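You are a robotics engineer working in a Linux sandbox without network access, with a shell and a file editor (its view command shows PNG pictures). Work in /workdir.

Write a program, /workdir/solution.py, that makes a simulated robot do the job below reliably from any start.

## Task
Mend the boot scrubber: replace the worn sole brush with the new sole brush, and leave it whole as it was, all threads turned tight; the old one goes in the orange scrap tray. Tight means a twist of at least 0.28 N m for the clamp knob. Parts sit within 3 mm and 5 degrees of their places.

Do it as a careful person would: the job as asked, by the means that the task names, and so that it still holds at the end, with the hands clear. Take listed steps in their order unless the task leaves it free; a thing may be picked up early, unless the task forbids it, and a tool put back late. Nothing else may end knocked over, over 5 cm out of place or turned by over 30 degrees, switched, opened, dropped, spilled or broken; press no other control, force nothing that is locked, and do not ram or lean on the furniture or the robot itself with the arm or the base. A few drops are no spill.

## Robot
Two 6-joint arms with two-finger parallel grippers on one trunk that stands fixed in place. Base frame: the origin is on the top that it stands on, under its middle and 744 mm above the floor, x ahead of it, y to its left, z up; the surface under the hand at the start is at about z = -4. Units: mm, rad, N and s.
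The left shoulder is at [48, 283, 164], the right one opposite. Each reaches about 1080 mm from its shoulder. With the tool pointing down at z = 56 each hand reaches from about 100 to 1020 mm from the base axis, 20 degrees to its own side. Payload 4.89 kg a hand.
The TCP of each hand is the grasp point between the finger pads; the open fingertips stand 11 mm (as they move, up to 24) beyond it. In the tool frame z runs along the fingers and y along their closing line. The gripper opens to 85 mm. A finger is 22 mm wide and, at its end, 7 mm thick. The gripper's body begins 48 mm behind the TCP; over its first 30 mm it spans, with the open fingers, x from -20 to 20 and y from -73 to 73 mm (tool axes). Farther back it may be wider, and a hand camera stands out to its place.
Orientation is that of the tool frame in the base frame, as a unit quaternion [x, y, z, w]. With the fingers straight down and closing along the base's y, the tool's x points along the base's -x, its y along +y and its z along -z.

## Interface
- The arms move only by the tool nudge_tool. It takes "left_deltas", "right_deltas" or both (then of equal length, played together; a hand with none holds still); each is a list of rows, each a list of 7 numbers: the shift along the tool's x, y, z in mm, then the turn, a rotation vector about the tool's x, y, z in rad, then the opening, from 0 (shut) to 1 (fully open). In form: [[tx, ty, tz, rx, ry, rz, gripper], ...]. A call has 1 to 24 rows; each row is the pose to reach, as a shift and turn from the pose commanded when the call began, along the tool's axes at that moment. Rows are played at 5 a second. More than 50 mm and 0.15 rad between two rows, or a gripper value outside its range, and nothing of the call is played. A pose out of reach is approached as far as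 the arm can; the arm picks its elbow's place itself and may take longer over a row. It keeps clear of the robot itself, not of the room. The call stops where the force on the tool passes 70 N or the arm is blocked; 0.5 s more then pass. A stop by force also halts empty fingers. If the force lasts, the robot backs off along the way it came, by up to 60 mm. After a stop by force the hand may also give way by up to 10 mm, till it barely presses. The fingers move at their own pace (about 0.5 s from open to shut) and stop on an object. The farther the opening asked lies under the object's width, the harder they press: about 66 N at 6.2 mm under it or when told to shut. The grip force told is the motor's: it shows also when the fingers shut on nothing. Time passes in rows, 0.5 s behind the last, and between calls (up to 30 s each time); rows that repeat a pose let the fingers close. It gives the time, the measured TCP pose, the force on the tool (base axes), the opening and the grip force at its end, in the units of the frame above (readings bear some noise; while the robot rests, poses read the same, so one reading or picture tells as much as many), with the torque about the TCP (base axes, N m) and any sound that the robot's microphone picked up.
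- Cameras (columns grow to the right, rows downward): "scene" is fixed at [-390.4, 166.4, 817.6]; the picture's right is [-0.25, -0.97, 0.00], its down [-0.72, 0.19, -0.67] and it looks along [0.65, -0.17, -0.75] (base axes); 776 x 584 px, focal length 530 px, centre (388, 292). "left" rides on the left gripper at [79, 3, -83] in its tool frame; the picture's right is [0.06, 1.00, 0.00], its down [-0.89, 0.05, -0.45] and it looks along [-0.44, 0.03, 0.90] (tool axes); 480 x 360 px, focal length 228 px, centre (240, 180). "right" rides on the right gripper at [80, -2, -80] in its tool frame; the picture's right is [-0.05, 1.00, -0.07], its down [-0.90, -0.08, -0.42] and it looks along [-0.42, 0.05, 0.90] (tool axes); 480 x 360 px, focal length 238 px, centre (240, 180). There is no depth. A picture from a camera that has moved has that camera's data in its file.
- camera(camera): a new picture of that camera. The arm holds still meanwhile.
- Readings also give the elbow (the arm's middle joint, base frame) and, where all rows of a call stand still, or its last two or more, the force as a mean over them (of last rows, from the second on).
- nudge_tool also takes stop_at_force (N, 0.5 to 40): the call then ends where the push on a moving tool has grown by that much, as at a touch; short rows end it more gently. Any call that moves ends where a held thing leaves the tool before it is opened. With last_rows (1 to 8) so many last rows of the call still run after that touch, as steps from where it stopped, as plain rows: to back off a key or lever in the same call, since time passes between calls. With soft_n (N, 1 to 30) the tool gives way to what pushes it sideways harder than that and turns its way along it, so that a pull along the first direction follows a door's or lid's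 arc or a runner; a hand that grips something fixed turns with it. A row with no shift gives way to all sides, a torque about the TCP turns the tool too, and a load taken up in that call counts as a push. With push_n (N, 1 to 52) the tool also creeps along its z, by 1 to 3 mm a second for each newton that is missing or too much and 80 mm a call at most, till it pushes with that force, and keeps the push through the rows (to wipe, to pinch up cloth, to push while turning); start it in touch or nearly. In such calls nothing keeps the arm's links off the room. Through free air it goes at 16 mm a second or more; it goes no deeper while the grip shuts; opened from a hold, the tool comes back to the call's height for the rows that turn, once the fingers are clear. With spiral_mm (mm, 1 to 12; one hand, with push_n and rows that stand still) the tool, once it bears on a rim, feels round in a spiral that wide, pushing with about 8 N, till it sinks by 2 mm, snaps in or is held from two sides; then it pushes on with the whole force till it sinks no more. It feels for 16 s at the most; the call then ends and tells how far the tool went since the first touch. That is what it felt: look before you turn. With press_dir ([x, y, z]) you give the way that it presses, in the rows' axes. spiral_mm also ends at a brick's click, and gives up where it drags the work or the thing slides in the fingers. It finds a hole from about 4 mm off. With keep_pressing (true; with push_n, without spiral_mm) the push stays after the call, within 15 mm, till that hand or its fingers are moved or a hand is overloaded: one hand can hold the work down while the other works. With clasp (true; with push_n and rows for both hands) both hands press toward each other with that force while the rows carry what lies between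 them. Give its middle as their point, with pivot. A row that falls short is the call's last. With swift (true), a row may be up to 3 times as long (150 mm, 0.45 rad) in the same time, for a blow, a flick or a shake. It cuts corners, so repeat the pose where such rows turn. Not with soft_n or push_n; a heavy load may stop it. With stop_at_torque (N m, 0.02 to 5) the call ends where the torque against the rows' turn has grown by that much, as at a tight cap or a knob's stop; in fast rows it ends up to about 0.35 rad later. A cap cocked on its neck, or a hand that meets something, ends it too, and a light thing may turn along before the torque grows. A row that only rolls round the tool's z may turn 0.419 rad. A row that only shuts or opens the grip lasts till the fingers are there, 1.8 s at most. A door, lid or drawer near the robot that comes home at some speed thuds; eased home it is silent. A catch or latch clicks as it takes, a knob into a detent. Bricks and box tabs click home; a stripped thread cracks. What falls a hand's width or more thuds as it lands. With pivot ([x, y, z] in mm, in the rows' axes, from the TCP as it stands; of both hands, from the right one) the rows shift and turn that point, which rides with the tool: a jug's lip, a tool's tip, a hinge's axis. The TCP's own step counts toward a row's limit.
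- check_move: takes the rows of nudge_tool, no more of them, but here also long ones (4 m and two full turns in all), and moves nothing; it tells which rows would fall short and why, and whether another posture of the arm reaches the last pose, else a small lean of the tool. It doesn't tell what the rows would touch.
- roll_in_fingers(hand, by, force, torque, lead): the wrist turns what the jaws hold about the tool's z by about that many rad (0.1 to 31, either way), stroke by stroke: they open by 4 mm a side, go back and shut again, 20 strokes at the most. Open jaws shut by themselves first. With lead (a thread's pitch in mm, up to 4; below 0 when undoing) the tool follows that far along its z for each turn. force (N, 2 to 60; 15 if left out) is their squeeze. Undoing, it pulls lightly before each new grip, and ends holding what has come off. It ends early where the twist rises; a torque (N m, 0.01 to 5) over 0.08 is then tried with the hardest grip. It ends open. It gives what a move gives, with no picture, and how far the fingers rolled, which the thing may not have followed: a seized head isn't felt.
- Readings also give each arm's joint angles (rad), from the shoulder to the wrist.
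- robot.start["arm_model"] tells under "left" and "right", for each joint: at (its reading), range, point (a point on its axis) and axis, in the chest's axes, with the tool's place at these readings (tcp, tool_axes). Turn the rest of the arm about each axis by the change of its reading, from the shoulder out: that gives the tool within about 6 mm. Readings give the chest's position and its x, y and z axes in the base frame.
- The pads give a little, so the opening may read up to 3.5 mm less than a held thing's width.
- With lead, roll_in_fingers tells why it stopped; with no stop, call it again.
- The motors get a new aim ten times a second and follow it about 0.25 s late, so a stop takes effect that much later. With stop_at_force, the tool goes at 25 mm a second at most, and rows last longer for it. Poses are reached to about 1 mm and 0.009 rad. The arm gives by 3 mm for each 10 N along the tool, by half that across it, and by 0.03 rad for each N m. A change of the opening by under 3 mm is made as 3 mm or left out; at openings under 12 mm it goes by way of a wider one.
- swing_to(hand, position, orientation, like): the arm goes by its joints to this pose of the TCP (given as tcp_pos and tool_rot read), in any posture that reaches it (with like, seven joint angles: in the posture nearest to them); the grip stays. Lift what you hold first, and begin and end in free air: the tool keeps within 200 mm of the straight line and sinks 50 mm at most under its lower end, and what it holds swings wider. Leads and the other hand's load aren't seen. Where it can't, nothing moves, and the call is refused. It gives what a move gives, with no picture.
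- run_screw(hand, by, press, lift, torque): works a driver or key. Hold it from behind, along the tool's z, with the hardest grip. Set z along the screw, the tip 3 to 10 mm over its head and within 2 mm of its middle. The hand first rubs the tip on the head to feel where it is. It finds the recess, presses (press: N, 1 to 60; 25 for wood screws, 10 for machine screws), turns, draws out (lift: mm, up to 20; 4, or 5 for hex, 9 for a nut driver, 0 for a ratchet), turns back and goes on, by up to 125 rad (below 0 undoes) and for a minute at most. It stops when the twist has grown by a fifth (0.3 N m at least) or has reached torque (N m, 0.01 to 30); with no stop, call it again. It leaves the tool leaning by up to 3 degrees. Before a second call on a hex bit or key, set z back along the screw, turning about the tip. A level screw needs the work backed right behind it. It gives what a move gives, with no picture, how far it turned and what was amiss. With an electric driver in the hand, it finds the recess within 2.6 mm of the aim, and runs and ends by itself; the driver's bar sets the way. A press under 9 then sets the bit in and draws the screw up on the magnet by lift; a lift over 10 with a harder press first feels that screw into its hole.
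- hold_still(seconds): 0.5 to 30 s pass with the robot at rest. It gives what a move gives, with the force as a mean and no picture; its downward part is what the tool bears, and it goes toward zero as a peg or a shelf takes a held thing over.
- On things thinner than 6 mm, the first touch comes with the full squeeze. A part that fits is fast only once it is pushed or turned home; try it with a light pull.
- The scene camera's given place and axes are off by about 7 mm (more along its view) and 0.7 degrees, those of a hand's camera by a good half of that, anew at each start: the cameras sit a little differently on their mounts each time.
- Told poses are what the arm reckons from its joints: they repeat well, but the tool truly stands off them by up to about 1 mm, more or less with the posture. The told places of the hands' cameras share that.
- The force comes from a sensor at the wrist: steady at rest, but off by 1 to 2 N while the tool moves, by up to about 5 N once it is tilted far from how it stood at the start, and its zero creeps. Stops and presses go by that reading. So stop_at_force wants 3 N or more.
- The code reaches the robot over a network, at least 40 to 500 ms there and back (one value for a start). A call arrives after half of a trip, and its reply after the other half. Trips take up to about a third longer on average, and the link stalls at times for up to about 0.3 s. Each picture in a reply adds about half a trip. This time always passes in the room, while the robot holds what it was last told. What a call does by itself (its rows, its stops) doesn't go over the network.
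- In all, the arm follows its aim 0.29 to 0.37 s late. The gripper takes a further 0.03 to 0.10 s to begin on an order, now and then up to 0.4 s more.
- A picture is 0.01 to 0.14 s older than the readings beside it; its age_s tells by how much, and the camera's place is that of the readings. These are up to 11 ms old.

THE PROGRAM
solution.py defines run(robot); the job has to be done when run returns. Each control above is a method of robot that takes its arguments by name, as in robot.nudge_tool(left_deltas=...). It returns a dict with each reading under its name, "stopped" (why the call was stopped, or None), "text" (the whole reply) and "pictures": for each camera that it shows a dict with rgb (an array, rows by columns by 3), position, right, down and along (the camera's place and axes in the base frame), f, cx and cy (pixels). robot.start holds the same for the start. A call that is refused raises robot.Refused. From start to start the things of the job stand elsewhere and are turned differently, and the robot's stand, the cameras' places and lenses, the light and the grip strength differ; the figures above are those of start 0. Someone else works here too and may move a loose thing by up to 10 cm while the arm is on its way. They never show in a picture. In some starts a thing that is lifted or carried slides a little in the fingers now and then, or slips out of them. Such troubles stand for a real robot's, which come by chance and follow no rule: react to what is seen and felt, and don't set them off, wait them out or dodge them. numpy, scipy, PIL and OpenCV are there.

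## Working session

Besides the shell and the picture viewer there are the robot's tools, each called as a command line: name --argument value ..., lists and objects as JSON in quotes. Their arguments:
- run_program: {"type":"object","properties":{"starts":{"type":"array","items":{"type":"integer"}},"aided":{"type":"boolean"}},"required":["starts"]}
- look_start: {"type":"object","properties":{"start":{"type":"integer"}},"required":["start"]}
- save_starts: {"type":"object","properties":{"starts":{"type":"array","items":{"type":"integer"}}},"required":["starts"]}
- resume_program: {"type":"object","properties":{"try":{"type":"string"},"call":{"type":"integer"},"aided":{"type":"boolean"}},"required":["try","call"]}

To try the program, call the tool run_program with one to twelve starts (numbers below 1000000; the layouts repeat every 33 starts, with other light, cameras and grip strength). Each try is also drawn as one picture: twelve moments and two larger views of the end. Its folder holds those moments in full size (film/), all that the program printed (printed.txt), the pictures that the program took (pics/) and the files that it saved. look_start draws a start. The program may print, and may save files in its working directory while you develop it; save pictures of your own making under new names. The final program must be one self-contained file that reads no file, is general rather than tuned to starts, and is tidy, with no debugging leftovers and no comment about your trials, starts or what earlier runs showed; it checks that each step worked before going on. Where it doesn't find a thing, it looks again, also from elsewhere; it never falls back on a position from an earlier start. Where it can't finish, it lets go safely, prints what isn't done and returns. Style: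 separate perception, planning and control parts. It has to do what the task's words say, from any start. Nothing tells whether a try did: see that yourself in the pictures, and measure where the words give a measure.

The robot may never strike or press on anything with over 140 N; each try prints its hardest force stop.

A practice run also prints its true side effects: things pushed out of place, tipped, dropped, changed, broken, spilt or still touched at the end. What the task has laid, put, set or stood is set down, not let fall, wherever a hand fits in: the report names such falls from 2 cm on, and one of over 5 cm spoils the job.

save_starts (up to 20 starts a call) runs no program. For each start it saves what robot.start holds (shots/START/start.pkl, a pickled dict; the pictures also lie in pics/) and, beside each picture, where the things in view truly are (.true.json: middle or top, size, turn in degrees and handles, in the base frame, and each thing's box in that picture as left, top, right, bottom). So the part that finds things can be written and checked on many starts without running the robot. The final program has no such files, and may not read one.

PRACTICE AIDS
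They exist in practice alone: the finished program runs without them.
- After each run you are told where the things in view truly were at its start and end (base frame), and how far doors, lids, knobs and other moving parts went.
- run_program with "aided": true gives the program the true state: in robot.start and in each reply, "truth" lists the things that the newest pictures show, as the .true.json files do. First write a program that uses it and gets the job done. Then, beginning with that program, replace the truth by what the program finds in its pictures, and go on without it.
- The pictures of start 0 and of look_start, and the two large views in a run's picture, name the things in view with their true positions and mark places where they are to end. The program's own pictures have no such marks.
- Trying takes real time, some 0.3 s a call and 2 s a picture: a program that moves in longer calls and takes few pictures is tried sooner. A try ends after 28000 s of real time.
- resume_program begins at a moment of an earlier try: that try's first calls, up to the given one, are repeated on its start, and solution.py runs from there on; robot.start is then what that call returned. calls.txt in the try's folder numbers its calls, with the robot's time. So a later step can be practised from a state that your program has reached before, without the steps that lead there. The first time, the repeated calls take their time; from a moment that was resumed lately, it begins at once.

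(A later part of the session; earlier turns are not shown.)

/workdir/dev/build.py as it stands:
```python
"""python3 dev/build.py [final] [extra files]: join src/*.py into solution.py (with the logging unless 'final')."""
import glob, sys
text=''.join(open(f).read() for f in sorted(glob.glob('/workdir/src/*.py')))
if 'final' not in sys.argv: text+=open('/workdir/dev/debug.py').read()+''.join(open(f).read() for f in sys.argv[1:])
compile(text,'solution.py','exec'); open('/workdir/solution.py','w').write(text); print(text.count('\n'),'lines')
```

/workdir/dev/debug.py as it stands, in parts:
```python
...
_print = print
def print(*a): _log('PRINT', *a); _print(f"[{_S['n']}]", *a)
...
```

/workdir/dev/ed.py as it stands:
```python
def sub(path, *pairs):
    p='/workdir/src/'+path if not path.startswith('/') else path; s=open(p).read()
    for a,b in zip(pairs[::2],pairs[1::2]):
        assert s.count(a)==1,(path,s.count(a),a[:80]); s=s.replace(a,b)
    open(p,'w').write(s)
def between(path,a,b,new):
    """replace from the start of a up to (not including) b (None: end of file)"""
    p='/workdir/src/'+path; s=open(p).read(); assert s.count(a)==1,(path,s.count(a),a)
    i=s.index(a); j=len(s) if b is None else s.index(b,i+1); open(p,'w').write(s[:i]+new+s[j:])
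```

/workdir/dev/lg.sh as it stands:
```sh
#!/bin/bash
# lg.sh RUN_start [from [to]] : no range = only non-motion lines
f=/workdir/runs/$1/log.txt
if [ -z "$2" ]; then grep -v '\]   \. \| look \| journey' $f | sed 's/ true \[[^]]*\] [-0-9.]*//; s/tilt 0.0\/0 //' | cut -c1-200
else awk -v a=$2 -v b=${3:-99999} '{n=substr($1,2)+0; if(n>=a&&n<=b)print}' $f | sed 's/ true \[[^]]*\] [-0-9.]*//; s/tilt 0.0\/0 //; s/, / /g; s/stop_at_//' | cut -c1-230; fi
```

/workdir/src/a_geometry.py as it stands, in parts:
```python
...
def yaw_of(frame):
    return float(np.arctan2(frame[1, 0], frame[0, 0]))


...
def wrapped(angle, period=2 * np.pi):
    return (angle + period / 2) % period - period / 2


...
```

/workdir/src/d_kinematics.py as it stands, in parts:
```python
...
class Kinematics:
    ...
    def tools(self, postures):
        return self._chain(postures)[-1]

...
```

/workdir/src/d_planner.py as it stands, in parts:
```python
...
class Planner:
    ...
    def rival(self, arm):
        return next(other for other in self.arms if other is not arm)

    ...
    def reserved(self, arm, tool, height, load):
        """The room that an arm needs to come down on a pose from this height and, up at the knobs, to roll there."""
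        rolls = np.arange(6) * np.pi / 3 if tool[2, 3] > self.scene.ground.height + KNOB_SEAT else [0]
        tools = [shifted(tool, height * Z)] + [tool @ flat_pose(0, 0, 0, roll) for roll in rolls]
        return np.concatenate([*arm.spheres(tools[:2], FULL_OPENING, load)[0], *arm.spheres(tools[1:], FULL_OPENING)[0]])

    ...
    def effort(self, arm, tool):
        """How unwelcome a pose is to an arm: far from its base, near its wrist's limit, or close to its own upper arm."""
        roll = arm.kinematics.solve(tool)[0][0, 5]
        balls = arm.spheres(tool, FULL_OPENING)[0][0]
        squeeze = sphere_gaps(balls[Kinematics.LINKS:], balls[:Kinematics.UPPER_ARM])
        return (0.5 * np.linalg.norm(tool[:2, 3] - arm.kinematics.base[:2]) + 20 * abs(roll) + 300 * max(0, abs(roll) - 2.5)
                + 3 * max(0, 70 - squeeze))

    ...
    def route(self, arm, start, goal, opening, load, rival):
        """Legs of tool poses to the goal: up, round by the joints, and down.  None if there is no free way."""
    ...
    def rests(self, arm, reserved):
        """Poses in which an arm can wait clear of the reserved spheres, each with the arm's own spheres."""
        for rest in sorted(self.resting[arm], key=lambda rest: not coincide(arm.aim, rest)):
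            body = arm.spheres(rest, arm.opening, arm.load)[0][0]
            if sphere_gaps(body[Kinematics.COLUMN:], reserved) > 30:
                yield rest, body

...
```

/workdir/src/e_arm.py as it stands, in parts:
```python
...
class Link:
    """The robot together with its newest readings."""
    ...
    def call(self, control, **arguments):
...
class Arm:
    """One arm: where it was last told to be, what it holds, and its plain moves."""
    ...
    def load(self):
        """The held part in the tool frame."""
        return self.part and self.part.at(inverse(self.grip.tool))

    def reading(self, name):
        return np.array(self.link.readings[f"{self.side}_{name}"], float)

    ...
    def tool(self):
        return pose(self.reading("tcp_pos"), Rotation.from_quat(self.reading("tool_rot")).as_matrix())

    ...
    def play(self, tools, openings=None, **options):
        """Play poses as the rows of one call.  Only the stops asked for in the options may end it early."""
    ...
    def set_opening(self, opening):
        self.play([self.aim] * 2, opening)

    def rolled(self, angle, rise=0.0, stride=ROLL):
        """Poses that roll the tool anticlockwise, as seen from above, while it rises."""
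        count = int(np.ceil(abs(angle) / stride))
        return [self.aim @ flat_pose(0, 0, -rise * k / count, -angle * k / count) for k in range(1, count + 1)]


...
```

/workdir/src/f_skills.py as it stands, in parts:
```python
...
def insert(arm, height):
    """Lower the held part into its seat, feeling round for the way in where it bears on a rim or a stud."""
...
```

```bash
cd /workdir && python3 - <<'E'
import sys; sys.path.insert(0,'dev')
from ed import *
between('d_planner.py','        rests = list(itertools.islice(self.rests(self.rival','    def effort(','''        return bool(any(self.rests(self.rival(arm), self.reserved(arm, tool, height, load)))
                    and self.route(arm, start, tools[-1], opening, load, None))

''')
E
python3 dev/build.py; (timeout 550 python3 dev/sim.py 023_start0 023_start14 023_start25 023_start12 023_start8 023_start10 > /tmp/s1 & timeout 550 python3 dev/sim.py 023_start3 023_start4 023_start19 023_start22 023_start24 023_start29 > /tmp/s2; wait; cat /tmp/s1 /tmp/s2)
```

```text
1695 lines
023_start0 OK   698 rows 11s kn:r (5.6) kn:r (5.6) si:r si:l fr:r wo:l ne:r100 fr:r si:l si:r kn:r (5.6) kn:r (5.6)
023_start14 OK   694 rows 15s kn:r (5.6) kn:r (5.6) si:r si:l fr:l wo:r ne:r fr:l si:r si:r kn:r (5.6) kn:r (5.6)
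023_start25 OK   683 rows 11s kn:r (5.6) kn:r (5.6) si:r si:l fr:r wo:l ne:r fr:r si:l si:r kn:r (5.6) kn:r (5.6)
023_start12 OK   736 rows 11s kn:r (5.6) kn:l (5.6) si:r si:r fr:l wo:l ne:r fr:l si:r si:r kn:l (5.6) kn:r (5.6)
023_start8 OK   677 rows 15s kn:r (5.6) kn:l (5.6) si:r si:l fr:l wo:l ne:l fr:l si:l si:r kn:l (5.6) kn:r (5.6)
023_start10 OK   717 rows 8s kn:r (5.6) kn:l (5.6) si:r si:r fr:l wo:r ne:l200 fr:l si:r si:r kn:l (5.6) kn:r (5.6)
023_start3 OK   779 rows 20s kn:r (5.6) kn:l (5.6) si:r si:l fr:l96 wo:l ne:l fr:l96 si:l si:r kn:l (5.6) kn:r (5.6)
023_start4 OK   704 rows 9s kn:r (5.6) kn:l (5.6) si:r si:l fr:r96 wo:l ne:r fr:r96 si:l si:r kn:l (5.6) kn:r (5.6)
023_start19 OK   839 rows 11s kn:r (5.6) kn:r (5.6) si:l si:l fr:r96 wo:l ne:l fr:r96 si:l si:r kn:r (5.6) kn:r (5.6)
023_start22 OK   755 rows 14s kn:r (5.6) kn:l (5.6) si:r si:l fr:r wo:r ne:r100 fr:r si:l si:r kn:l (5.6) kn:r (5.6)
023_start24 OK   809 rows 9s kn:r (5.6) kn:l (5.6) si:l si:l fr:r wo:l ne:r fr:r si:l si:r kn:l (5.6) kn:r (5.6)
023_start29 OK   780 rows 11s kn:l (5.6) kn:l (5.6) si:r si:l fr:r96 wo:l ne:r fr:r96 si:l si:r kn:l (5.6) kn:l (5.6)
```

run_program --starts '[1,2,3,6]' --aided true

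```text
start 1: the program ran to its end; ended at 929 s after 393 calls; force stops 0; side effects: none; picture: runs/025_start1/film.png
truly, at the start (base frame, mm): scrubber base middle [283.0, -62.0, 63.0], turned -105.0 degrees; new sole brush middle [320.0, -336.0, 17.0], turned -8.0 degrees; scraper frame middle [283.0, -62.0, 42.0], turned -105.0 degrees; side brush middle [306.0, 27.0, 69.0], turned -105.0 degrees; side brush middle [260.0, -150.0, 69.0], turned 75.0 degrees; clamp knob middle [311.0, 45.0, 125.0], turned 71.0 degrees; clamp knob middle [255.0, -169.0, 125.0], turned 100.0 degrees; worn sole brush middle [283.0, -62.0, 30.0], turned -105.0 degrees; orange scrap tray top [468.0, 198.0, 0.0], turned -92.0 degrees; scrubber leaflet middle [617.0, -165.0, 135.0], turned -94.0 degrees; scrap tray middle [468.0, 198.0, 13.0], turned -92.0 degrees
truly, at the end (base frame, mm): scrubber base middle [279.0, -72.0, 63.0], turned -104.0 degrees; new sole brush middle [279.0, -72.0, 30.0], turned -104.0 degrees; scraper frame middle [280.0, -72.0, 42.0], turned -104.0 degrees; side brush middle [302.0, 17.0, 69.0], turned -104.0 degrees; side brush middle [258.0, -160.0, 69.0], turned 77.0 degrees; clamp knob middle [306.0, 35.0, 124.0], turned -85.0 degrees; clamp knob middle [252.0, -179.0, 124.0], turned 76.0 degrees; worn sole brush middle [464.0, 199.0, 21.0], turned -2.0 degrees; orange scrap tray top [468.0, 198.0, 0.0], turned -92.0 degrees; scrubber leaflet middle [617.0, -165.0, 135.0], turned -94.0 degrees; scrap tray middle [468.0, 198.0, 13.0], turned -92.0 degrees
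[310] Trying again: there is no room to turn the knob.

start 2: the program ran to its end; ended at 532 s after 170 calls; force stops 0; side effects: none; picture: runs/025_start2/film.png
truly, at the start (base frame, mm): scrubber base middle [252.0, -19.0, 58.0], turned -79.0 degrees; new sole brush middle [362.0, -215.0, 17.0], turned -161.0 degrees; scraper frame middle [252.0, -19.0, 39.0], turned -79.0 degrees; side brush middle [237.0, 61.0, 64.0], turned -79.0 degrees; side brush middle [268.0, -99.0, 64.0], turned 101.0 degrees; clamp knob middle [233.0, 78.0, 113.0], turned -79.0 degrees; clamp knob middle [271.0, -116.0, 113.0], turned -79.0 degrees; worn sole brush middle [252.0, -19.0, 29.0], turned -79.0 degrees; scrubber leaflet middle [528.0, -5.0, 139.0], turned -73.0 degrees
truly, at the end (base frame, mm): scrubber base middle [252.0, -19.0, 58.0], turned -79.0 degrees; scraper frame middle [253.0, -19.0, 39.0], turned -79.0 degrees; side brush middle [299.0, 449.0, 36.0], turned -89.0 degrees; side brush middle [50.0, -174.0, 36.0], turned 90.0 degrees; orange scrap tray top [272.0, 246.0, 3.0], turned -72.0 degrees; scrap tray middle [272.0, 246.0, 17.0], turned -72.0 degrees
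[140] Trying again: the frame slipped out of the fingers.
[154] Trying again: the frame is not where it was.
[165] Trying again: the frame is nowhere to be seen.
[167] Trying again: the frame is nowhere to be seen.
[168] Trying again: the frame is nowhere to be seen.
[169] Trying again: the frame is nowhere to be seen.
[170] Trying again: the frame is nowhere to be seen.
[170] Stopped because the frame could not be moved to its place. Not done: take the scrubber apart; put the worn brush in the tray; fit the new brush; put the scrubber together and tighten the knobs.

start 3: the program ran to its end; ended at 880 s after 352 calls; force stops 0; side effects: none; picture: runs/025_start3/film.png
truly, at the start (base frame, mm): scrubber base middle [155.0, -44.0, 58.0], turned -101.0 degrees; new sole brush middle [12.0, -265.0, 12.0], turned -22.0 degrees; scraper frame middle [155.0, -44.0, 37.0], turned -101.0 degrees; side brush middle [172.0, 46.0, 64.0], turned -101.0 degrees; side brush middle [137.0, -135.0, 64.0], turned 79.0 degrees; clamp knob middle [176.0, 64.0, 121.0], turned -48.0 degrees; clamp knob middle [134.0, -153.0, 122.0], turned -94.0 degrees; worn sole brush middle [155.0, -44.0, 25.0], turned -101.0 degrees; orange scrap tray top [300.0, 190.0, -5.0], turned -113.0 degrees; scrubber leaflet middle [422.0, -252.0, 119.0], turned -118.0 degrees; scrap tray middle [300.0, 190.0, 8.0], turned -113.0 degrees
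truly, at the end (base frame, mm): scrubber base middle [154.0, -45.0, 58.0], turned -101.0 degrees; new sole brush middle [154.0, -46.0, 25.0], turned -101.0 degrees; scraper frame middle [154.0, -45.0, 37.0], turned -101.0 degrees; side brush middle [172.0, 44.0, 64.0], turned -101.0 degrees; side brush middle [137.0, -135.0, 64.0], turned 79.0 degrees; clamp knob middle [175.0, 64.0, 119.0], turned 63.0 degrees; clamp knob middle [133.0, -154.0, 119.0], turned 99.0 degrees; worn sole brush middle [318.0, 184.0, 16.0], turned -23.0 degrees; orange scrap tray top [301.0, 190.0, -5.0], turned -113.0 degrees; scrubber leaflet middle [422.0, -252.0, 119.0], turned -118.0 degrees; scrap tray middle [301.0, 190.0, 8.0], turned -113.0 degrees
[167] Trying again: the fingers met something on their way to the new brush.
[174] Trying again: the new brush has been moved.

start 6: the program ran to its end; ended at 1864 s after 971 calls; force stops 0; side effects: none; picture: runs/025_start6/film.png
truly, at the start (base frame, mm): scrubber base middle [259.0, -138.0, 63.0], turned -120.0 degrees; new sole brush middle [256.0, -428.0, 18.0], turned 120.0 degrees; scraper frame middle [259.0, -138.0, 42.0], turned -120.0 degrees; side brush middle [303.0, -62.0, 68.0], turned -120.0 degrees; side brush middle [216.0, -215.0, 68.0], turned 60.0 degrees; clamp knob middle [312.0, -46.0, 123.0], turned 25.0 degrees; clamp knob middle [207.0, -230.0, 121.0], turned -120.0 degrees; worn sole brush middle [259.0, -138.0, 30.0], turned -120.0 degrees; orange scrap tray top [274.0, 140.0, 2.0], turned -87.0 degrees; scrubber leaflet middle [586.0, -139.0, 124.0], turned -93.0 degrees
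truly, at the end (base frame, mm): scrubber base middle [259.0, -139.0, 63.0], turned -120.0 degrees; new sole brush middle [259.0, -139.0, 30.0], turned 60.0 degrees; scraper frame middle [259.0, -139.0, 42.0], turned -120.0 degrees; side brush middle [304.0, -64.0, 68.0], turned -120.0 degrees; side brush middle [214.0, -215.0, 68.0], turned 60.0 degrees; clamp knob middle [313.0, -48.0, 121.0], turned 70.0 degrees; clamp knob middle [206.0, -231.0, 121.0], turned -143.0 degrees; worn sole brush middle [274.0, 139.0, 22.0], turned -177.0 degrees; orange scrap tray top [274.0, 140.0, 2.0], turned -87.0 degrees; scrubber leaflet middle [586.0, -139.0, 124.0], turned -93.0 degrees
```

```bash
cd /workdir && dev/lg.sh 025_start1 | tail -48; dev/lg.sh 025_start1 368 393
```

```text
[161 377s] track True new brush err [ 0.8 -0.  -0.7] yaw 0.4 sup 0.92 110
[169 392s] held new brush err [-0.2  0.3 -0.7] yaw 0.6 tilt 0.4/1 
[169 392s]  assembly base err [-0.4 -0.6  0.2] yaw 0.5 len 304.2 sup 0.61 187
[169 392s] track True base err [-0.4 -0.6  0.2] yaw 0.5 sup 0.61 187
[177 403s]  assembly base err [-0.6 -0.5  0.2] yaw 0.5 len 304.2 sup 0.82 194
[177 403s] track True new brush err [-0.7 -1.1 -1.1] yaw 0.4 sup 0.93 110
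[177 403s] PLAN frame ('left', array([  0. , -71.9,  33.3]), 'cost 0', 'to', array([282.4, -62.5,  24.2])) 0.4s
[181 413s] track True frame err [0.3 0.4 0.2] yaw 0.0 sup 0.92 190
[189 428s] held frame err [0.2 0.3 0.4] yaw 0.2 tilt 0.7/1 
[189 428s]  assembly base err [-1.5 -1.5  0.2] yaw 0.7 len 304.2 sup 0.47 124
[189 428s] track True base err [-1.5 -1.5  0.2] yaw 0.7 sup 0.47 124
[198 450s]  assembly base err [0.5 0.1 0.2] yaw 0.4 len 304.2 sup 0.92 37
[198 450s] track True frame err [ 0.6  0.4 -0. ] yaw 0.2 sup 0.91 145
[198 450s] PLAN side brush ('left', array([ 0. ,  0. , 91.4]), 'cost 0', 'to', array([311.3,  44.7,  27.3])) 0.2s
[201 460s] track True side brush err [-0.1 -2.2  0.4] yaw 0.2 sup 0.94 103
[209 474s] held side brush err [ 1.8 -0.4 -0.2] yaw 0.1 tilt 0.4/1 
[209 474s]  assembly base err [-1.7 -7.8  0.2] yaw 0.6 len 304.2 sup 0.57 90
[209 474s] track True base err [-1.7 -7.8  0.2] yaw 0.6 sup 0.57 90
[218 527s]  assembly base err [0.7 0.1 0.2] yaw -0.3 len 304.2 sup 0.95 95
[218 527s] track True side brush err [0.9 0.1 0.3] yaw -0.4 sup 0.98 97
[218 527s] PLAN side brush ('right', array([ 0. ,  0. , 91.4]), 'cost 0', 'to', array([ 255.5, -168.7,   27.3])) 0.1s
[221 533s] track True side brush err [ 1.3 -0.7  0.4] yaw 0.3 sup 0.93 89
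[227 544s] held side brush err [ 1.1 -0.3  0.6] yaw -0.4 tilt 0.1/0 
[227 544s]  assembly base err [-0.   0.1  0.2] yaw -0.3 len 304.2 sup 0.81 121
[227 544s] track True base err [-0.   0.1  0.2] yaw -0.3 sup 0.81 121
[237 574s]  assembly base err [-1.  -0.1  0.2] yaw -0.3 len 304.2 sup 0.98 130
[237 574s] track True side brush err [-0.4 -0.8  0.3] yaw 0.1 sup 1.00 83
[237 574s] PLAN knob ('right', array([ 0. ,  0. , 28.5]), 'cost 0', 'to', array([309.2,  44.7, 118.2])) 0.1s
[239 577s] track True knob err [1.3 0.2 0. ] yaw -0.2 sup 0.97 46
[245 586s] held knob err [ 1.1  0.4 -0.5] yaw 0.7 tilt 0.2/1 
[245 586s]  assembly base err [-0.1  0.5  0.2] yaw -0.2 len 304.2 sup 1.00 47
[245 586s] track True base err [-0.1  0.5  0.2] yaw -0.2 sup 1.00 47
[293 705s]  assembly base err [0.5 0.5 0.2] yaw -0.1 len 304.2 sup 0.99 121
[293 705s] track True knob err [0.6 0.4 2.4] yaw 0.7 sup 0.76 42
[293 705s] PLAN knob ('right', array([ 0. ,  0. , 28.5]), 'cost 0', 'to', array([ 255.6, -168.4,  118.2])) 0.1s
[295 709s] track True knob err [0.1 0.5 0. ] yaw -0.2 sup 0.90 47
[303 720s] held knob err [0.4 0.6 1.4] yaw 0.7 tilt 0.3/1 
[303 720s]  assembly base err [0.7 1.3 0.2] yaw -0.1 len 304.2 sup 0.95 48
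[303 720s] track True base err [0.7 1.3 0.2] yaw -0.1 sup 0.95 48
[310 746s] PRINT Trying again: there is no room to turn the knob.
[313 754s] PLAN knob ('right', array([ 0. ,  0. , 28.5]), 'cost 0', 'to', array([ 255.9, -167.5,  118.2])) 0.1s
[316 758s]  assembly base err [ 0.1 -0.3  0.2] yaw 0.4 len 304.2 sup 0.99 70
[316 758s] track True knob err [-2.4  0.2  2.7] yaw 15.6 sup 0.65 37
[327 778s] held knob err [2.3 0.8 3.5] yaw 19.2 tilt 0.1/0  SLID [ 1.8 -0.2  2.2] knob err [0.6 0.1 1.3] yaw -0.5 tilt 3.1/0 sup 0.87 28
[327 778s]  assembly base err [-0.1 -0.3  0.2] yaw 0.4 len 304.2 sup 1.00 81
[327 778s] track True base err [-0.1 -0.3  0.2] yaw 0.4 sup 1.00 81
[390 922s]  assembly base err [0.5 0.8 0.2] yaw 0.0 len 304.2 sup 0.82 47
[390 922s] track True knob err [0.6 0.6 2.4] yaw 2.3 sup 0.82 37
[368 900s]   . r 1 [ 0.  0. -0.] rz 0.08 g 35  -> [251.8 -178.7 142.3] F [-2.8 2.5 0.0] T [-0.04 -0.39 0.57] w 40.0 46.6 
[369 902s]   . r 1 [ 0. -0.  0.] rz 0.00 g 35  -> [251.8 -178.7 142.3] F [-0.47 3.26 0.58] T [-0.24 0.03 0.2] w 40.0 46.7 
[370 902s]   . r 1 [ 0. -0.  0.] rz 0.00 g 35  -> [251.8 -178.7 142.3] F [-0.48 3.3 0.77] T [-0.28 0.85 -0.04] w 40.0 46.6 
[371 904s]   . r 1 [ 0. -0.  0.] rz 0.00 g 35  -> [251.8 -178.7 142.3] F [-0.52 3.09 1.0] T [-0.27 0.84 -0.05] w 40.0 47.1 
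[372 904s]   . r 1 [ 0. -0.  0.] rz 0.08 g 35  -> [251.8 -178.6 142.3] F [0.4 2.6 0.0] T [-0.09 1.36 0.6] w 40.0 47.6 
[373 906s]   . r 1 [ 0.  0. -0.] rz 0.00 g 35  -> [251.8 -178.7 142.3] F [-0.43 3.19 0.96] T [-0.1 0.95 0.13] w 40.0 47.5 
[374 906s]   . r 1 [ 0.  0. -0.] rz 0.00 g 35  -> [251.8 -178.7 142.3] F [-0.5 3.11 0.96] T [-0.08 0.95 0.05] w 40.0 46.5 
[375 908s]   . r 1 [ 0.  0. -0.] rz 0.00 g 35  -> [251.8 -178.7 142.3] F [-0.42 2.86 0.92] T [0.07 1.51 0.25] w 40.0 47.1 
[376 908s]   . r 1 [ 0.  0. -0.] rz 0.08 g 35  -> [251.8 -178.6 142.3] F [1.5 5.1 -1.1] T [-0.32 -0.29 0.72] w 40.0 47.9 
[377 910s]   . r 1 [-0.  0. -0.] rz 0.00 g 35  -> [251.8 -178.6 142.3] F [-0.4 3.14 0.78] T [-0.13 0.82 0.15] w 40.3 47.5 
[378 910s]   . r 1 [-0.  0. -0.] rz 0.00 g 35  -> [251.8 -178.7 142.4] F [-0.86 3.44 0.23] T [-0.1 0.95 0.0] w 40.3 47.6 
[379 912s]   . r 1 [-0.  0. -0.] rz 0.00 g 35  -> [251.8 -178.7 142.4] F [-1.05 3.54 0.43] T [-0.21 -0.37 0.66] w 40.0 47.6 
[380 912s]   . r 1 [-0.  0. -0.] rz 0.08 g 35  -> [251.9 -178.6 142.4] F [-2.5 1.8 2.4] T [0.08 1.38 0.93] w 40.3 47.9 
[381 914s]   . r 1 [ 0.  0. -0.] rz -0.00 g 35  -> [251.9 -178.6 142.4] F [-1.37 3.57 0.8] T [0.27 1.5 0.66] w 40.3 48.0 
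[382 914s]   . r 1 [ 0.  0. -0.] rz -0.00 g 35  -> [251.9 -178.6 142.4] F [-1.4 2.91 0.24] T [0.33 1.46 0.22] w 40.3 48.3 
[383 916s]   . r 1 [ 0.  0. -0.] rz -0.00 g 35  -> [251.8 -178.7 142.4] F [-1.54 2.63 0.16] T [0.29 1.03 -0.09] w 40.3 48.0 
[384 916s]   . r 1 [ 0.  0. -0.] rz 0.08 g 35  -> [251.9 -178.6 142.4] F [-2.3 1.8 0.8] T [0.17 1.37 1.05] w 40.3 48.6 
[385 918s]   . r 1 [0. 0. 0.] rz 0.00 g 35  -> [251.9 -178.6 142.4] F [-1.82 3.39 0.23] T [0.39 1.52 0.46] w 40.3 47.9 
[386 918s]   . r 1 [0. 0. 0.] rz 0.00 g 35  -> [251.9 -178.6 142.5] F [-2.31 3.51 0.32] T [0.21 1.13 0.84] w 40.3 48.8 
[387 920s]   . r 1 [0. 0. 0.] rz 0.00 g 35  -> [251.9 -178.6 142.5] F [-2.34 2.88 0.17] T [0.23 0.97 -0.01] w 40.3 48.3 
[388 921s]   . r 2 [0. 0. 0.] rz 0.00 g 48  -> [252.0 -178.7 142.5] F [-0.28 -0.21 -0.03] T [0.05 0.0 0.0] w 48.1 0.6 
[389 922s]   . r 2 [  0.   -2.6 -49.9] rz 0.00 g 48  -> [251.5 -178.7 192.9] F [-0.1 -0.6 0.2] T [0.1 0.0 -0.03] w 48.1 0.2 
[390 922s] look right
[390 922s]  assembly base err [0.5 0.8 0.2] yaw 0.0 len 304.2 sup 0.82 47
[390 922s] track True knob err [0.6 0.6 2.4] yaw 2.3 sup 0.82 37
[391 925s]   . l 2 [-0.  0.  0.] rz -0.00 g 64  -> [354.2 360.7 400.5] F [-0.06 -0.67 -0.21] T [0.07 0.03 0.02] w 63.6 0.0 
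[392 926s]   . r 2 [-0.  0.  0.] rz 0.00 g 56  -> [251.6 -178.7 192.8] F [-0.05 -0.58 0.14] T [0.06 -0.01 -0.02] w 55.9 0.1 
[393 929s]   . r 12 [  0.3  -3.5 -59.9] rz 0.00 g 56 {'force': 30} -> [251.9 -179.1 252.9] F [0.1 -0.3 -0.3] T [0.05 0.02 -0.01] w 55.9 0.0 
```

```bash
cd /workdir && cat > dev/lc.sh <<'E'
#!/bin/bash
# compact log
/workdir/dev/lg.sh "$@" | sed -E 's/ +/ /g; s/\[ ?-?0\. -?0\. -?0\. ?\] //; s/rz -?0.00 //; s/ \. / /; s/\[ /[/g; s/ \]/]/g; s/\{.//; s/.: / /g; s/\}//' | cut -c1-170
E
chmod +x dev/lc.sh; dev/lc.sh 025_start1 246 293; dev/lc.sh 025_start1 190 218
```

```text
[246 588s] r 1 [-2. 0.4 28.1] g 0 -> [310.4 45.5 168.7] F [-0.3 -0.2 0.4] T [0.01 -0.05 0.0] w 40.7 84.0 
[247 589s] r 1 [0.5 -0.1 0.4] g 0 -> [310.0 44.7 167.5] F [-0.3 0.1 0.0] T [-0.02 -0.04 0.01] w 40.7 83.8 
[248 590s] r 1 [-0.1 0.6 -0.8] g 0 -> [309.2 45.5 168.4] F [-0.7 -0.1 0.2] T [0.01 -0.11 0.01] w 40.7 84.0 
[249 592s] r 8 [0. -0. 15.] g 0 force 5.5 -> [310.5 45.8 156.5] F [0.3 0.0 -0.6] T [0.0 -0.07 0.0] w 40.7 83.4 stopped in row 8 (right hand the force on t
[250 598s] r 2 g 0 push_n 7.5 'spiral_mm 6 -> [310.5 45.7 146.7] F [0.8 -2.6 6.04] T [0.07 -0.02 -0.01] w 40.7 83.9 stopped in row 2 (right hand it sank and be the right 
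[251 599s] r 4 [0.1 -0. 8.] g 0 force 5.5 -> [310.5 45.7 146.7] F [0.1 0.1 0.6] T [0.02 -0.03 -0.01] w 40.7 83.8 stopped in row 3 (right hand the force on t
[252 603s] r 8 [0. 0. 0.4] rz 2.26 g 0 torque 0.12 -> [308.8 44.2 146.3] F [-4.6 -7.7 2.1] T [-0.24 0.07 -0.02] w 40.7 83.5 
[253 608s] r 19 rz 0.68 g 36 -> [310.5 46.0 146.4] F [-0.53 0.05 0.37] T [0.06 -0.07 -0.01] w 40.3 32.5 
[254 615s] r 19 [0. 0. 1.1] rz -0.68 g 36 torque 0.12 -> [309.8 46.5 145.1] F [-3.3 2.7 -0.2] T [0.01 -0.03 0.03] w 40.3 32.8 
[255 621s] r 19 rz 0.68 g 36 -> [310.5 45.8 145.1] F [-0.34 -0.25 0.05] T [0.04 -0.07 0.03] w 40.0 24.1 
[256 626s] r 19 [0. 0. 1.1] rz -0.68 g 36 torque 0.12 -> [310.0 46.5 144.1] F [-3.6 3.4 0.2] T [-0.16 0.03 0.03] w 40.0 24.7 
[257 631s] r 19 rz 0.68 g 36 -> [310.4 45.9 143.8] F [-0.13 -0.89 0.49] T [0.08 -0.03 0.0] w 40.7 33.2 
[258 636s] r 19 [0. 0. 1.1] rz -0.68 g 36 torque 0.12 -> [309.9 46.5 142.6] F [-2.7 3.1 0.4] T [-0.06 0.11 0.02] w 40.7 32.5 
[259 642s] r 19 rz 0.68 g 36 -> [310.6 46.0 143.2] F [-0.21 -0.29 0.39] T [0.06 -0.01 0.03] w 40.7 32.5 
[260 648s] r 19 [-0. 0. 1.1] rz -0.68 g 36 torque 0.12 -> [309.7 46.7 142.1] F [-1.7 1.4 0.2] T [0.06 -0.02 0.03] w 40.7 32.6 
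[261 653s] r 19 rz 0.68 g 36 -> [310.6 46.0 142.0] F [-0.11 -0.29 0.49] T [0.07 -0.1 -0.02] w 39.6 24.2 
[262 659s] r 19 [0. 0. 1.1] rz -0.68 g 36 torque 0.12 -> [309.9 46.9 140.9] F [-3.4 3.7 0.1] T [-0.21 0.1 0.03] w 39.6 24.0 
[263 665s] r 19 rz 0.68 g 36 -> [310.8 46.2 140.7] F [-0.24 -0.38 0.48] T [0.03 -0.03 -0.04] w 40.3 32.5 
[264 670s] r 19 [0. 0. 1.1] rz -0.68 g 36 torque 0.12 -> [308.0 45.3 140.0] F [-1.0 -0.7 -0.2] T [0.21 -0.01 -0.19] w 40.3 32.0 stopped in row 14 (right hand the torque g
[265 674s] r 14 rz 2.86 g 35 -> [308.2 44.9 139.9] F [0.2 -0.96 0.52] T [0.53 0.22 -0.2] w 40.3 48.4 
[266 675s] r 1 rz 0.08 g 35 -> [308.2 44.9 139.7] F [0.5 -0.9 1.0] T [-0.06 0.04 -0.03] w 40.3 48.6 
[267 676s] r 1 rz 0.08 g 35 -> [308.1 45.0 139.6] F [-0.8 1.4 0.2] T [-0.62 -0.53 0.16] w 40.3 48.5 
[268 677s] r 1 rz 0.08 g 35 -> [308.1 45.1 139.5] F [-0.4 2.0 0.4] T [-0.61 -0.42 0.25] w 40.3 48.5 
[269 678s] r 1 rz 0.08 g 35 -> [307.9 45.2 139.6] F [-0.7 0.6 -0.3] T [-0.45 -0.1 0.2] w 40.3 47.8 
[270 680s] r 1 rz 0.08 g 35 -> [307.6 45.2 139.6] F [-1.2 -2.3 0.3] T [0.5 0.17 0.07] w 40.0 45.7 
[271 681s] r 1 rz 0.08 g 35 -> [307.6 45.4 139.7] F [-0.3 -2.7 0.3] T [0.72 0.28 0.7] w 40.0 43.6 
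[272 682s] r 1 g 35 -> [307.5 45.4 139.7] F [-0.62 0.05 0.35] T [-1.03 -0.16 0.29] w 40.0 43.5 
[273 683s] r 1 g 35 -> [307.5 45.4 139.7] F [-1.14 -0.31 0.34] T [-0.33 -0.39 -0.47] w 40.0 43.8 
[274 684s] r 1 g 35 -> [307.5 45.4 139.7] F [-1.38 -0.17 0.26] T [0.35 0.29 0.43] w 39.6 43.4 
[275 685s] r 1 rz 0.08 g 35 -> [307.5 45.5 139.6] F [-3.1 2.4 0.6] T [-0.74 -0.02 0.53] w 39.6 42.8 
[276 686s] r 1 g 35 -> [307.5 45.5 139.5] F [-2.84 2.0 0.22] T [1.18 0.23 0.34] w 39.6 43.1 
[277 687s] r 1 g 35 -> [307.4 45.5 139.4] F [-3.18 2.46 0.35] T [-1.16 0.0 -0.03] w 39.6 42.7 
[278 688s] r 1 g 35 -> [307.4 45.5 139.4] F [-3.08 2.59 0.32] T [1.33 0.14 0.18] w 39.6 42.7 
[279 689s] r 1 rz 0.08 g 35 -> [307.3 45.7 139.4] F [-3.9 1.5 0.5] T [-0.41 0.32 0.59] w 39.6 42.7 
[280 690s] r 1 g 35 -> [307.3 45.7 139.5] F [-2.69 2.87 -0.96] T [-1.21 0.32 0.4] w 39.6 43.0 
[281 691s] r 1 g 35 -> [307.3 45.6 139.5] F [-2.62 2.76 -0.98] T [-0.41 0.42 0.61] w 39.6 42.2 
[282 692s] r 1 g 35 -> [307.4 45.7 139.6] F [-2.7 2.88 -0.88] T [1.12 -0.37 -0.06] w 39.6 42.6 
[283 693s] r 1 rz 0.08 g 35 -> [307.3 45.8 139.6] F [-5.1 0.4 0.3] T [-0.19 0.04 0.82] w 39.6 43.5 
[284 694s] r 1 g 35 -> [307.3 45.8 139.6] F [-3.59 2.4 0.23] T [-0.44 0.5 0.87] w 39.6 42.9 
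[285 696s] r 1 g 35 -> [307.3 45.8 139.6] F [-3.81 2.59 0.26] T [1.16 -0.53 0.22] w 39.6 43.5 
[286 697s] r 1 g 35 -> [307.3 45.8 139.6] F [-3.51 2.7 0.18] T [0.24 -0.18 0.13] w 39.6 43.6 
[287 698s] r 1 rz 0.08 g 35 -> [307.3 46.0 139.8] F [-4.1 2.7 0.5] T [-0.95 0.3 0.99] w 40.0 43.9 
[288 699s] r 1 g 35 -> [307.4 46.0 139.8] F [-3.02 2.5 -1.22] T [1.51 -0.65 0.67] w 40.0 43.7 
[289 700s] r 1 g 35 -> [307.4 46.0 139.8] F [-2.69 2.71 -1.65] T [-1.15 0.63 0.32] w 40.0 44.7 
[290 701s] r 1 g 35 -> [307.4 45.9 139.8] F [-2.68 2.47 -1.58] T [-0.07 0.07 0.52] w 40.0 44.3 
[291 703s] r 2 g 48 -> [307.5 45.7 138.4] F [-0.62 -0.34 0.29] T [0.01 0.01 -0.01] w 48.5 0.0 
[292 705s] r 2 [-0.2 0.2 -50.] g 48 -> [308.1 45.5 190.6] F [-0.3 -0.4 -0.2] T [0.06 -0.04 -0.02] w 48.5 0.1 
[293 705s] look right
[293 705s] assembly base err [0.5 0.5 0.2] yaw -0.1 len 304.2 sup 0.99 121
[293 705s] track True knob err [0.6 0.4 2.4] yaw 0.7 sup 0.76 42
[293 705s] PLAN knob ('right' array([0. 0. 28.5]) 'cost 0' 'to' array([255.6 -168.4 118.2])) 0.1s
[293 705s] journey right [77. -149.1 74.9] [[1] [1] [2 56 3]] 0.0s
[190 430s] l 1 [1.2 -0.5 21.5] rz -0.01 g 0 -> [212.8 -45.3 172.7] F [0.1 -0.2 -3.2] T [0.09 0.24 0.04] w 3.3 80.2 
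[191 430s] l 1 [0.7 0.7 -0.7] g 0 -> [211.7 -46.1 173.7] F [0.4 0.1 -3.6] T [0.04 0.26 0.04] w 3.3 79.8 
[192 433s] l 8 [-0. -0. 15.] g 0 force 8.5 -> [211.5 -45.9 162.7] F [0.4 0.3 -2.8] T [0.06 0.24 0.04] w 3.3 80.1 stopped in row 8 (left hand the force on th
[193 443s] l 2 g 0 push_n 10.5 'spiral_mm 6 -> [214.0 -43.8 82.7] F [1.12 -0.22 -2.02] T [0.03 0.23 0.07] w 3.3 79.8 the left tool went since the first touc [2.4 1.6 -79.
[194 445s] l 4 [0.8 -0.2 17.3] g 0 force 10.5 -> [214.0 -44.4 66.2] F [0.1 -0.6 -0.4] T [-0.26 0.0 0.05] w 3.3 80.4 
[195 447s] l 8 [0.8 -0.2 16.] g 0 force 8.5 -> [214.0 -43.8 59.4] F [0.3 -0.1 -3.1] T [0.01 0.19 0.04] w 3.3 80.3 stopped in row 7 (left hand the force on th
[196 448s] l 2 g 10 -> [214.3 -43.9 59.8] F [0.22 -0.16 -0.72] T [0.06 0.07 0.04] w 10.0 0.1 
[197 450s] l 5 [-3.4 0.8 -135.] g 10 -> [214.2 -42.5 195.3] F [0.2 0.1 -0.2] T [-0.02 0.06 0.0] w 10.0 0.1 
[198 450s] look left
[198 450s] assembly base err [0.5 0.1 0.2] yaw 0.4 len 304.2 sup 0.92 37
[198 450s] track True frame err [0.6 0.4 -0.] yaw 0.2 sup 0.91 145
[198 450s] PLAN side brush ('left' array([0. 0. 91.4]) 'cost 0' 'to' array([311.3 44.7 27.3])) 0.2s
[198 450s] journey left [165.5 165. 212.8] [[1] [1] [2 72 2]] 0.0s
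[199 456s] l 21 [-126. 51.3 -27.3] rz 2.01 g 85 -> [197.2 92.1 225.0] F [0.1 -0.3 -0.2] T [0.07 0.02 0.03] w 85.1 0.0 
[200 460s] l 15 [71.8 37. 13.1] rz 1.39 g 85 -> [166.1 166.5 211.9] F [0.1 -0.5 -0.2] T [0.08 0.03 0.03] w 85.1 0.1 
[201 460s] look left
[201 460s] track True side brush err [-0.1 -2.2 0.4] yaw 0.2 sup 0.94 103
[202 462s] l 4 [-1. 0.1 103.2] g 53 -> [165.3 164.2 108.5] F [0.4 -0.1 0.0] T [0.01 0.06 0.03] w 53.3 0.1 
[203 463s] l 1 [0.6 0.2 -0.2] g 53 -> [166.1 165.2 108.7] F [0.1 -0.3 0.7] T [0.05 0.02 0.01] w 53.3 0.2 
[204 464s] l 1 [-0.6 0. 0.] g 53 -> [165.5 164.6 108.9] F [0.1 -0.1 0.2] T [0.02 0.04 0.04] w 53.3 0.0 
[205 466s] l 5 [0. 0. 20.9] g 53 force 7 -> [165.6 164.3 87.7] F [0.3 -0.4 0.1] T [0.05 0.05 0.02] w 53.3 0.0 
[206 467s] l 2 g 0 -> [165.4 164.4 87.9] F [-0.14 -0.01 0.98] T [-0.21 0.1 -0.01] w 40.0 83.5 
[207 469s] l 5 [0. 0. -125.] g 0 -> [164.8 164.7 213.1] F [-0.3 0.0 -5.7] T [-0.03 -0.05 0.01] w 40.0 84.3 
[207 469s] journey left [311.3 44.7 243.7] [[1] [1] [2 40 2]] 0.1s
[208 474s] l 20 [-31.8 185.8 -30.9] rz -1.84 g 0 -> [310.3 44.5 244.2] F [0.0 -0.2 -5.2] T [0.09 0.0 0.02] w 40.0 84.2 
[209 474s] look left
[209 474s] held side brush err [1.8 -0.4 -0.2] yaw 0.1 tilt 0.4/1 
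[209 474s] assembly base err [-1.7 -7.8 0.2] yaw 0.6 len 304.2 sup 0.57 90
[209 474s] track True base err [-1.7 -7.8 0.2] yaw 0.6 sup 0.57 90
[210 476s] l 1 [-0.3 -7.8 12.7] rz -0.01 g 0 -> [308.9 36.5 231.7] F [0.0 0.0 -4.5] T [0.03 0.0 0.03] w 40.0 84.2 
[211 478s] l 8 [-0. -0. 15.] g 0 force 10.5 -> [308.8 36.5 221.9] F [-0.1 -0.2 -2.3] T [0.1 -0.02 0.04] w 40.0 84.1 stopped in row 8 (left hand the force on th
[212 502s] l 2 g 0 push_n 12.5 'spiral_mm 6 -> [312.0 43.5 141.2] F [0.14 -0.16 0.43] T [0.11 0.02 0.05] w 40.0 84.0 the left tool went since the first touc [3.2 6.9 -80.
[213 503s] l 3 [0.1 -0.3 14.5] g 0 force 12.5 -> [312.2 43.2 140.2] F [0.7 0.0 -2.1] T [0.07 0.02 0.04] w 40.0 84.2 stopped in row 3 (left hand the force on th
[214 522s] l 2 g 0 push_n 12.5 'spiral_mm 6 -> [313.0 45.7 118.9] F [0.37 0.96 2.14] T [0.03 -0.37 0.01] w 40.0 84.2 the left tool went since the first touc [0.6 1.9 -0.4
[215 523s] l 5 [0.1 0. 8.2] g 0 force 10.5 -> [312.9 45.8 118.9] F [-1.9 -3.2 -1.9] T [0.0 0.24 0.06] w 40.0 84.0 stopped in row 3 (left hand the force on th
[216 525s] l 2 g 47 -> [312.6 46.0 118.9] F [-0.08 -0.32 -0.58] T [0.05 -0.01 0.04] w 47.7 0.0 
[217 527s] l 5 [-1. -0.1 -125.] g 47 -> [314.4 46.0 243.6] F [0.2 -0.2 -0.1] T [0.04 0.06 0.01] w 47.7 0.1 
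[218 527s] look left
[218 527s] assembly base err [0.7 0.1 0.2] yaw -0.3 len 304.2 sup 0.95 95
[218 527s] track True side brush err [0.9 0.1 0.3] yaw -0.4 sup 0.98 97
[218 527s] PLAN side brush ('right' array([0. 0. 91.4]) 'cost 0' 'to' array([255.5 -168.7 27.3])) 0.1s
[218 527s] journey right [326.6 -518.9 212.8] [[1] [2 66 2] [2 41 2]] 0.0s
```

```bash
cd /workdir && dev/lg.sh 025_start6 | grep -a "PLAN\|PRINT" | cut -c1-60 | tail -8; grep -a "rz 0.08 g\|torque" runs/025_start6/log.txt | awk '{n=substr($1,2); match($0,/T \[[^]]*\]/); t=substr($0,RSTART+3,RLENGTH-4); split(t,a,", "); s=($0~/stopped/)?"S":""; k=($0~/stop_at_torque/)?"\n" n " run" s:""; printf "%s %s", k, a[3]}' | cut -c1-120 | head -70; python3 - <<'E'
import pickle
r=pickle.load(open('/workdir/runs/025_start1/views.pkl','rb'))[-1]
for t in r['truth']:
    if 'knob' in t['name']: print(t)
E
```

```text
[125 369s] PLAN frame ('left', array([  0. , -68.6,  32.8]),
[146 421s] PLAN worn brush ('right', array([-5.1,  0. , 25. 
[165 464s] PLAN new brush ('left', array([20. ,  0. , 22.9])
[185 510s] PLAN frame ('left', array([  0. , -68.6,  32.8]),
[205 557s] PLAN side brush ('left', array([ 0. ,  0. , 88.6]
[223 601s] PLAN side brush ('right', array([ 0. ,  0. , 88.6
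[242 646s] PLAN knob ('right', array([ 0. ,  0. , 28.4]), 'c
[887 1666s] PLAN knob ('right', array([ 0. ,  0. , 28.4]), '

258 run 0.04
260 run 0.05
262 run 0.04
264 run 0.04
266 run 0.01
268 run 0.05
270 run 0.03
272 run 0.04
274 runS -0.21 0.24 0.39 0.24 0.41 0.54 0.5 0.62 0.55 0.47 0.45 0.34 0.13 0.42 0.53
305 runS -0.3 0.63 0.56 0.51 0.4 0.22 0.46 0.68 0.43 0.63 0.58 0.49 0.31 0.57 0.75
348 runS -0.59 0.27 0.56 0.57 0.59 0.52 0.37 0.36 0.38 0.56 0.6 0.56 0.49 0.4 0.33
388 runS -0.24 0.28 0.43 0.62 0.58 0.54 0.48 0.36 0.25 0.54 0.61 0.53 0.5 0.31 0.34
426 runS -0.27 0.38 0.23 0.61 0.59 0.55 0.49 0.43 0.29 0.41 0.66 0.59 0.57 0.32 0.41
463 runS -0.3 0.39 0.26 0.5 0.58 0.57 0.53 0.43 0.36 0.33 0.59 0.56 0.57 0.45 0.21
500 runS -0.55 0.41 0.28 0.48 0.64 0.5 0.55 0.16 0.38 0.28 0.57 0.64 0.58 0.53 0.45
537 runS -0.34 0.46 0.32 0.26 0.49 0.64 0.56 0.53 0.42 0.31 0.33 0.6 0.36 0.56 0.51
574 runS -0.51 0.45 0.37 0.33 0.58 0.59 0.57 0.51 0.27 0.34 0.44 0.66 0.58 0.57 0.46
611 runS -0.33 0.48 0.41 0.31 0.46 0.6 0.6 0.59 0.5 0.39 0.32 0.56 0.65 0.58 0.44
648 runS -0.54 0.46 0.43 0.35 0.42 0.6 0.61 0.57 0.5 0.41 0.29 0.51 0.67 0.57 0.5
688 runS -0.48 0.53 0.44 0.34 0.43 0.59 0.6 0.56 0.3 0.39 0.25 0.51 0.36 0.61 0.52
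725 runS -0.48 0.53 0.47 0.37 0.26 0.55 0.63 0.56 0.32 0.42 0.31 0.46 0.68 0.57 0.57
762 runS -0.48 0.46 0.5 0.41 0.28 0.48 0.66 0.6 0.53 0.49 0.38 0.31 0.56 0.37 0.58
799 runS -0.42 0.33 0.49 0.44 0.3 0.49 0.67 0.59 0.55 0.43 0.37 0.28 0.6 0.57 0.53
839 runS -0.41 0.48 0.53 0.46 0.37 0.37 0.66 0.62 0.59 0.51 0.45 0.35 0.5 0.58 0.54
879 runS -0.37 0.59
902 run 0.05
904 run 0.07
906 run 0.09
908 run 0.07
910 run 0.06
912 run 0.06
914 run 0.09
916 runS -0.06 -0.03 0.07 -0.01 0.41 0.39 0.47 0.4 0.64 0.71 0.67 0.58 0.51 0.35 0.33
947 runS -0.14 0.29 0.56 0.63 0.58 0.53
{'name': 'clamp knob', 'centre': [306.0, 35.0, 124.0], 'size': [41.0, 41.0, 25.0], 'yaw': -85.0, 'tilt': 0, 'foot_top_z': [111.0, 137.0]}
{'name': 'clamp knob', 'centre': [252.0, -179.0, 124.0], 'size': [41.0, 41.0, 25.0], 'yaw': 76.0, 'tilt': 0, 'foot_top_z': [111.0, 137.0]}
```

```bash
cd /workdir && cat > dev/x_torque.py <<'E'

def _run(robot):
    st=robot.start; 
    link=Link(robot)
    if 'arm_model' not in link.readings: _print('no arm model', list(st)); return
    arm=Arm(link,'right'); arm.opening=36.
    def kyaw():
        tr=link.call('camera',camera='right').get('truth') or []
        k=min((t for t in tr if 'knob' in t['name']),key=lambda t:np.linalg.norm(t['centre']-arm.tool[:3,3]),default=None); b=[t['yaw'] for t in tr if 'base' in t['name']]
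        return k and k['yaw'], b
    def sample(n=6):
        T=[];L=[];txt=''
        for _ in range(n):
            r=link.call('hold_still',seconds=0.5); T.append(r['right_torque'][2]); L.append(wrapped(yaw_of(arm.tool)-yaw_of(arm.aim)))
        return 'T %.2f sd %.2f lag %.4f sd %.4f grip %.0f'%(np.mean(T),np.std(T),np.mean(L),np.std(L),r['right_grip_force'])
    _print(link.call('hold_still',seconds=1)['text'][:900]); _print(arm.reading('tool_rot').tolist())
    _print('at stop',sample(),kyaw())
    arm.set_opening(48); _print('open',sample(3),kyaw())
    arm.play(arm.rolled(2.5))
    for g in (38,36,0):
        arm.set_opening(48); arm.set_opening(g); _print(g,sample(),kyaw())
        for k in range(2 if g else 16):
            r=arm.play(arm.rolled(-0.1)); _print('  ',r['right_torque'][2],sample(),kyaw(),[l for l in r['text'].split('\n') if 'ound' in l or 'crack' in l])
    arm.set_opening(48); _print('open',sample(3),kyaw())
E
python3 dev/build.py dev/x_torque.py
```

```text
1719 lines
```

resume_program --try "runs/025_start1" --call 264 --aided true

```text
start 1: the program ran to its end; ended at 880 s after 206 calls; force stops 0; side effects: the hand isn't clear of bs side0; picture: runs/026_start1/film.png
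truly, at the start (base frame, mm): scrubber base middle [283.0, -62.0, 63.0], turned -105.0 degrees; new sole brush middle [320.0, -336.0, 17.0], turned -8.0 degrees; scraper frame middle [283.0, -62.0, 42.0], turned -105.0 degrees; side brush middle [306.0, 27.0, 69.0], turned -105.0 degrees; side brush middle [260.0, -150.0, 69.0], turned 75.0 degrees; clamp knob middle [311.0, 45.0, 125.0], turned 71.0 degrees; clamp knob middle [255.0, -169.0, 125.0], turned 100.0 degrees; worn sole brush middle [283.0, -62.0, 30.0], turned -105.0 degrees; orange scrap tray top [468.0, 198.0, 0.0], turned -92.0 degrees; scrubber leaflet middle [617.0, -165.0, 135.0], turned -94.0 degrees; scrap tray middle [468.0, 198.0, 13.0], turned -92.0 degrees
truly, at the end (base frame, mm): scrubber base middle [282.0, -61.0, 63.0], turned -104.0 degrees; new sole brush middle [282.0, -62.0, 30.0], turned -104.0 degrees; scraper frame middle [282.0, -61.0, 42.0], turned -104.0 degrees; side brush middle [305.0, 28.0, 69.0], turned -104.0 degrees; side brush middle [260.0, -149.0, 69.0], turned 77.0 degrees; clamp knob middle [309.0, 46.0, 124.0], turned -114.0 degrees; worn sole brush middle [464.0, 199.0, 21.0], turned -2.0 degrees; orange scrap tray top [468.0, 198.0, 0.0], turned -92.0 degrees; scrap tray middle [468.0, 198.0, 13.0], turned -92.0 degrees; scrubber leaflet middle [617.0, -165.0, 135.0], turned -94.0 degrees
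_torque: [0.18, 0.03, 0.02]
left_width: 47.7
left_grip_force: 0.0
left_joint angles: [-0.26, -0.506, 0.0, 1.801, 1.293, 1.571, -1.243]
left_elbow: [-137.0, 359.9, 536.1]
right_tcp_pos: [308.1, 45.3, 139.5]
right_tool_rot: [-0.138, 0.99, -0.002, -0.002]
right_force: [1.1, 2.7, 0.5]
right_mean force: [-0.11, -0.84, 1.3]
right_torque: [-0.35, -0.26, 0.13]
right_width: 40.3
right_grip_force: 31.7
right_joint angles: [0.824, 0.175, 0.0, 1.93, 2.1, 1.573, 0.546]
right_elbow: [104.9, -360.9, 583.1]
chest position: [0.1, -0.1, 163.9]
chest axes: [[1.0, 0.0, 0.0], [0.0, 1.0, 0.0], [0.0, 0.0, 1.0]]
[-0.138, 0.99, -0.002, -0.002]
at stop T 0.04 sd 0.09 lag 0.0787 sd 0.0000 grip 31 (-52.0, [-104.0])
open T -0.01 sd 0.00 lag 0.0787 sd 0.0000 grip 0 (-52.0, [-104.0])
38 T -0.02 sd 0.02 lag 0.0771 sd 0.0000 grip 15 (-52.0, [-104.0])
   0.36 T 0.17 sd 0.05 lag 0.0843 sd 0.0015 grip 15 (-57.0, [-104.0]) []
   0.44 T 0.23 sd 0.06 lag 0.0912 sd 0.0036 grip 15 (-62.0, [-104.0]) []
36 T -0.02 sd 0.01 lag 0.0858 sd 0.0000 grip 41 (-62.0, [-104.0])
   0.62 T 0.15 sd 0.17 lag 0.0837 sd 0.0030 grip 40 (-67.0, [-104.0]) []
   0.69 T 0.17 sd 0.15 lag 0.0831 sd 0.0036 grip 40 (-71.0, [-104.0]) []
0 T -0.06 sd 0.06 lag 0.0752 sd 0.0011 grip 84 (-71.0, [-104.0])
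   0.71 T -0.01 sd 0.14 lag 0.0789 sd 0.0049 grip 82 (-75.0, [-104.0]) []
   0.85 T -0.07 sd 0.19 lag 0.0756 sd 0.0071 grip 81 (-78.0, [-103.0]) []
   0.69 T -0.30 sd 0.17 lag 0.0712 sd 0.0049 grip 77 (-79.0, [-104.0]) []
   0.96 T 0.33 sd 0.25 lag 0.0821 sd 0.0052 grip 76 (-82.0, [-104.0]) []
   0.63 T 0.15 sd 0.29 lag 0.0904 sd 0.0030 grip 77 (-86.0, [-104.0]) []
   1.13 T 0.41 sd 0.33 lag 0.0951 sd 0.0027 grip 77 (-90.0, [-104.0]) []
   1.39 T 0.73 sd 0.48 lag 0.0965 sd 0.0040 grip 77 (-95.0, [-104.0]) []
   1.22 T 0.51 sd 0.47 lag 0.0974 sd 0.0030 grip 78 (-100.0, [-104.0]) []
   1.59 T 0.65 sd 0.39 lag 0.1036 sd 0.0041 grip 80 (-104.0, [-104.0]) []
   1.97 T 0.74 sd 0.53 lag 0.0976 sd 0.0061 grip 81 (-108.0, [-104.0]) []
   1.96 T 0.58 sd 0.47 lag 0.0956 sd 0.0081 grip 83 (-109.0, [-104.0]) []
   1.63 T 0.01 sd 0.49 lag 0.0868 sd 0.0066 grip 84 (-110.0, [-104.0]) []
   1.33 T 0.27 sd 0.36 lag 0.0786 sd 0.0088 grip 80 (-110.0, [-104.0]) []
   0.96 T 0.07 sd 0.37 lag 0.0747 sd 0.0036 grip 76 (-110.0, [-104.0]) []
   1.89 T 0.65 sd 0.40 lag 0.0954 sd 0.0066 grip 78 (-112.0, [-104.0]) []
   2.28 T 0.61 sd 0.51 lag 0.0963 sd 0.0103 grip 81 (-114.0, [-104.0]) []
open T 0.00 sd 0.01 lag 0.0794 sd 0.0000 grip 0 (-114.0, [-104.0])
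```

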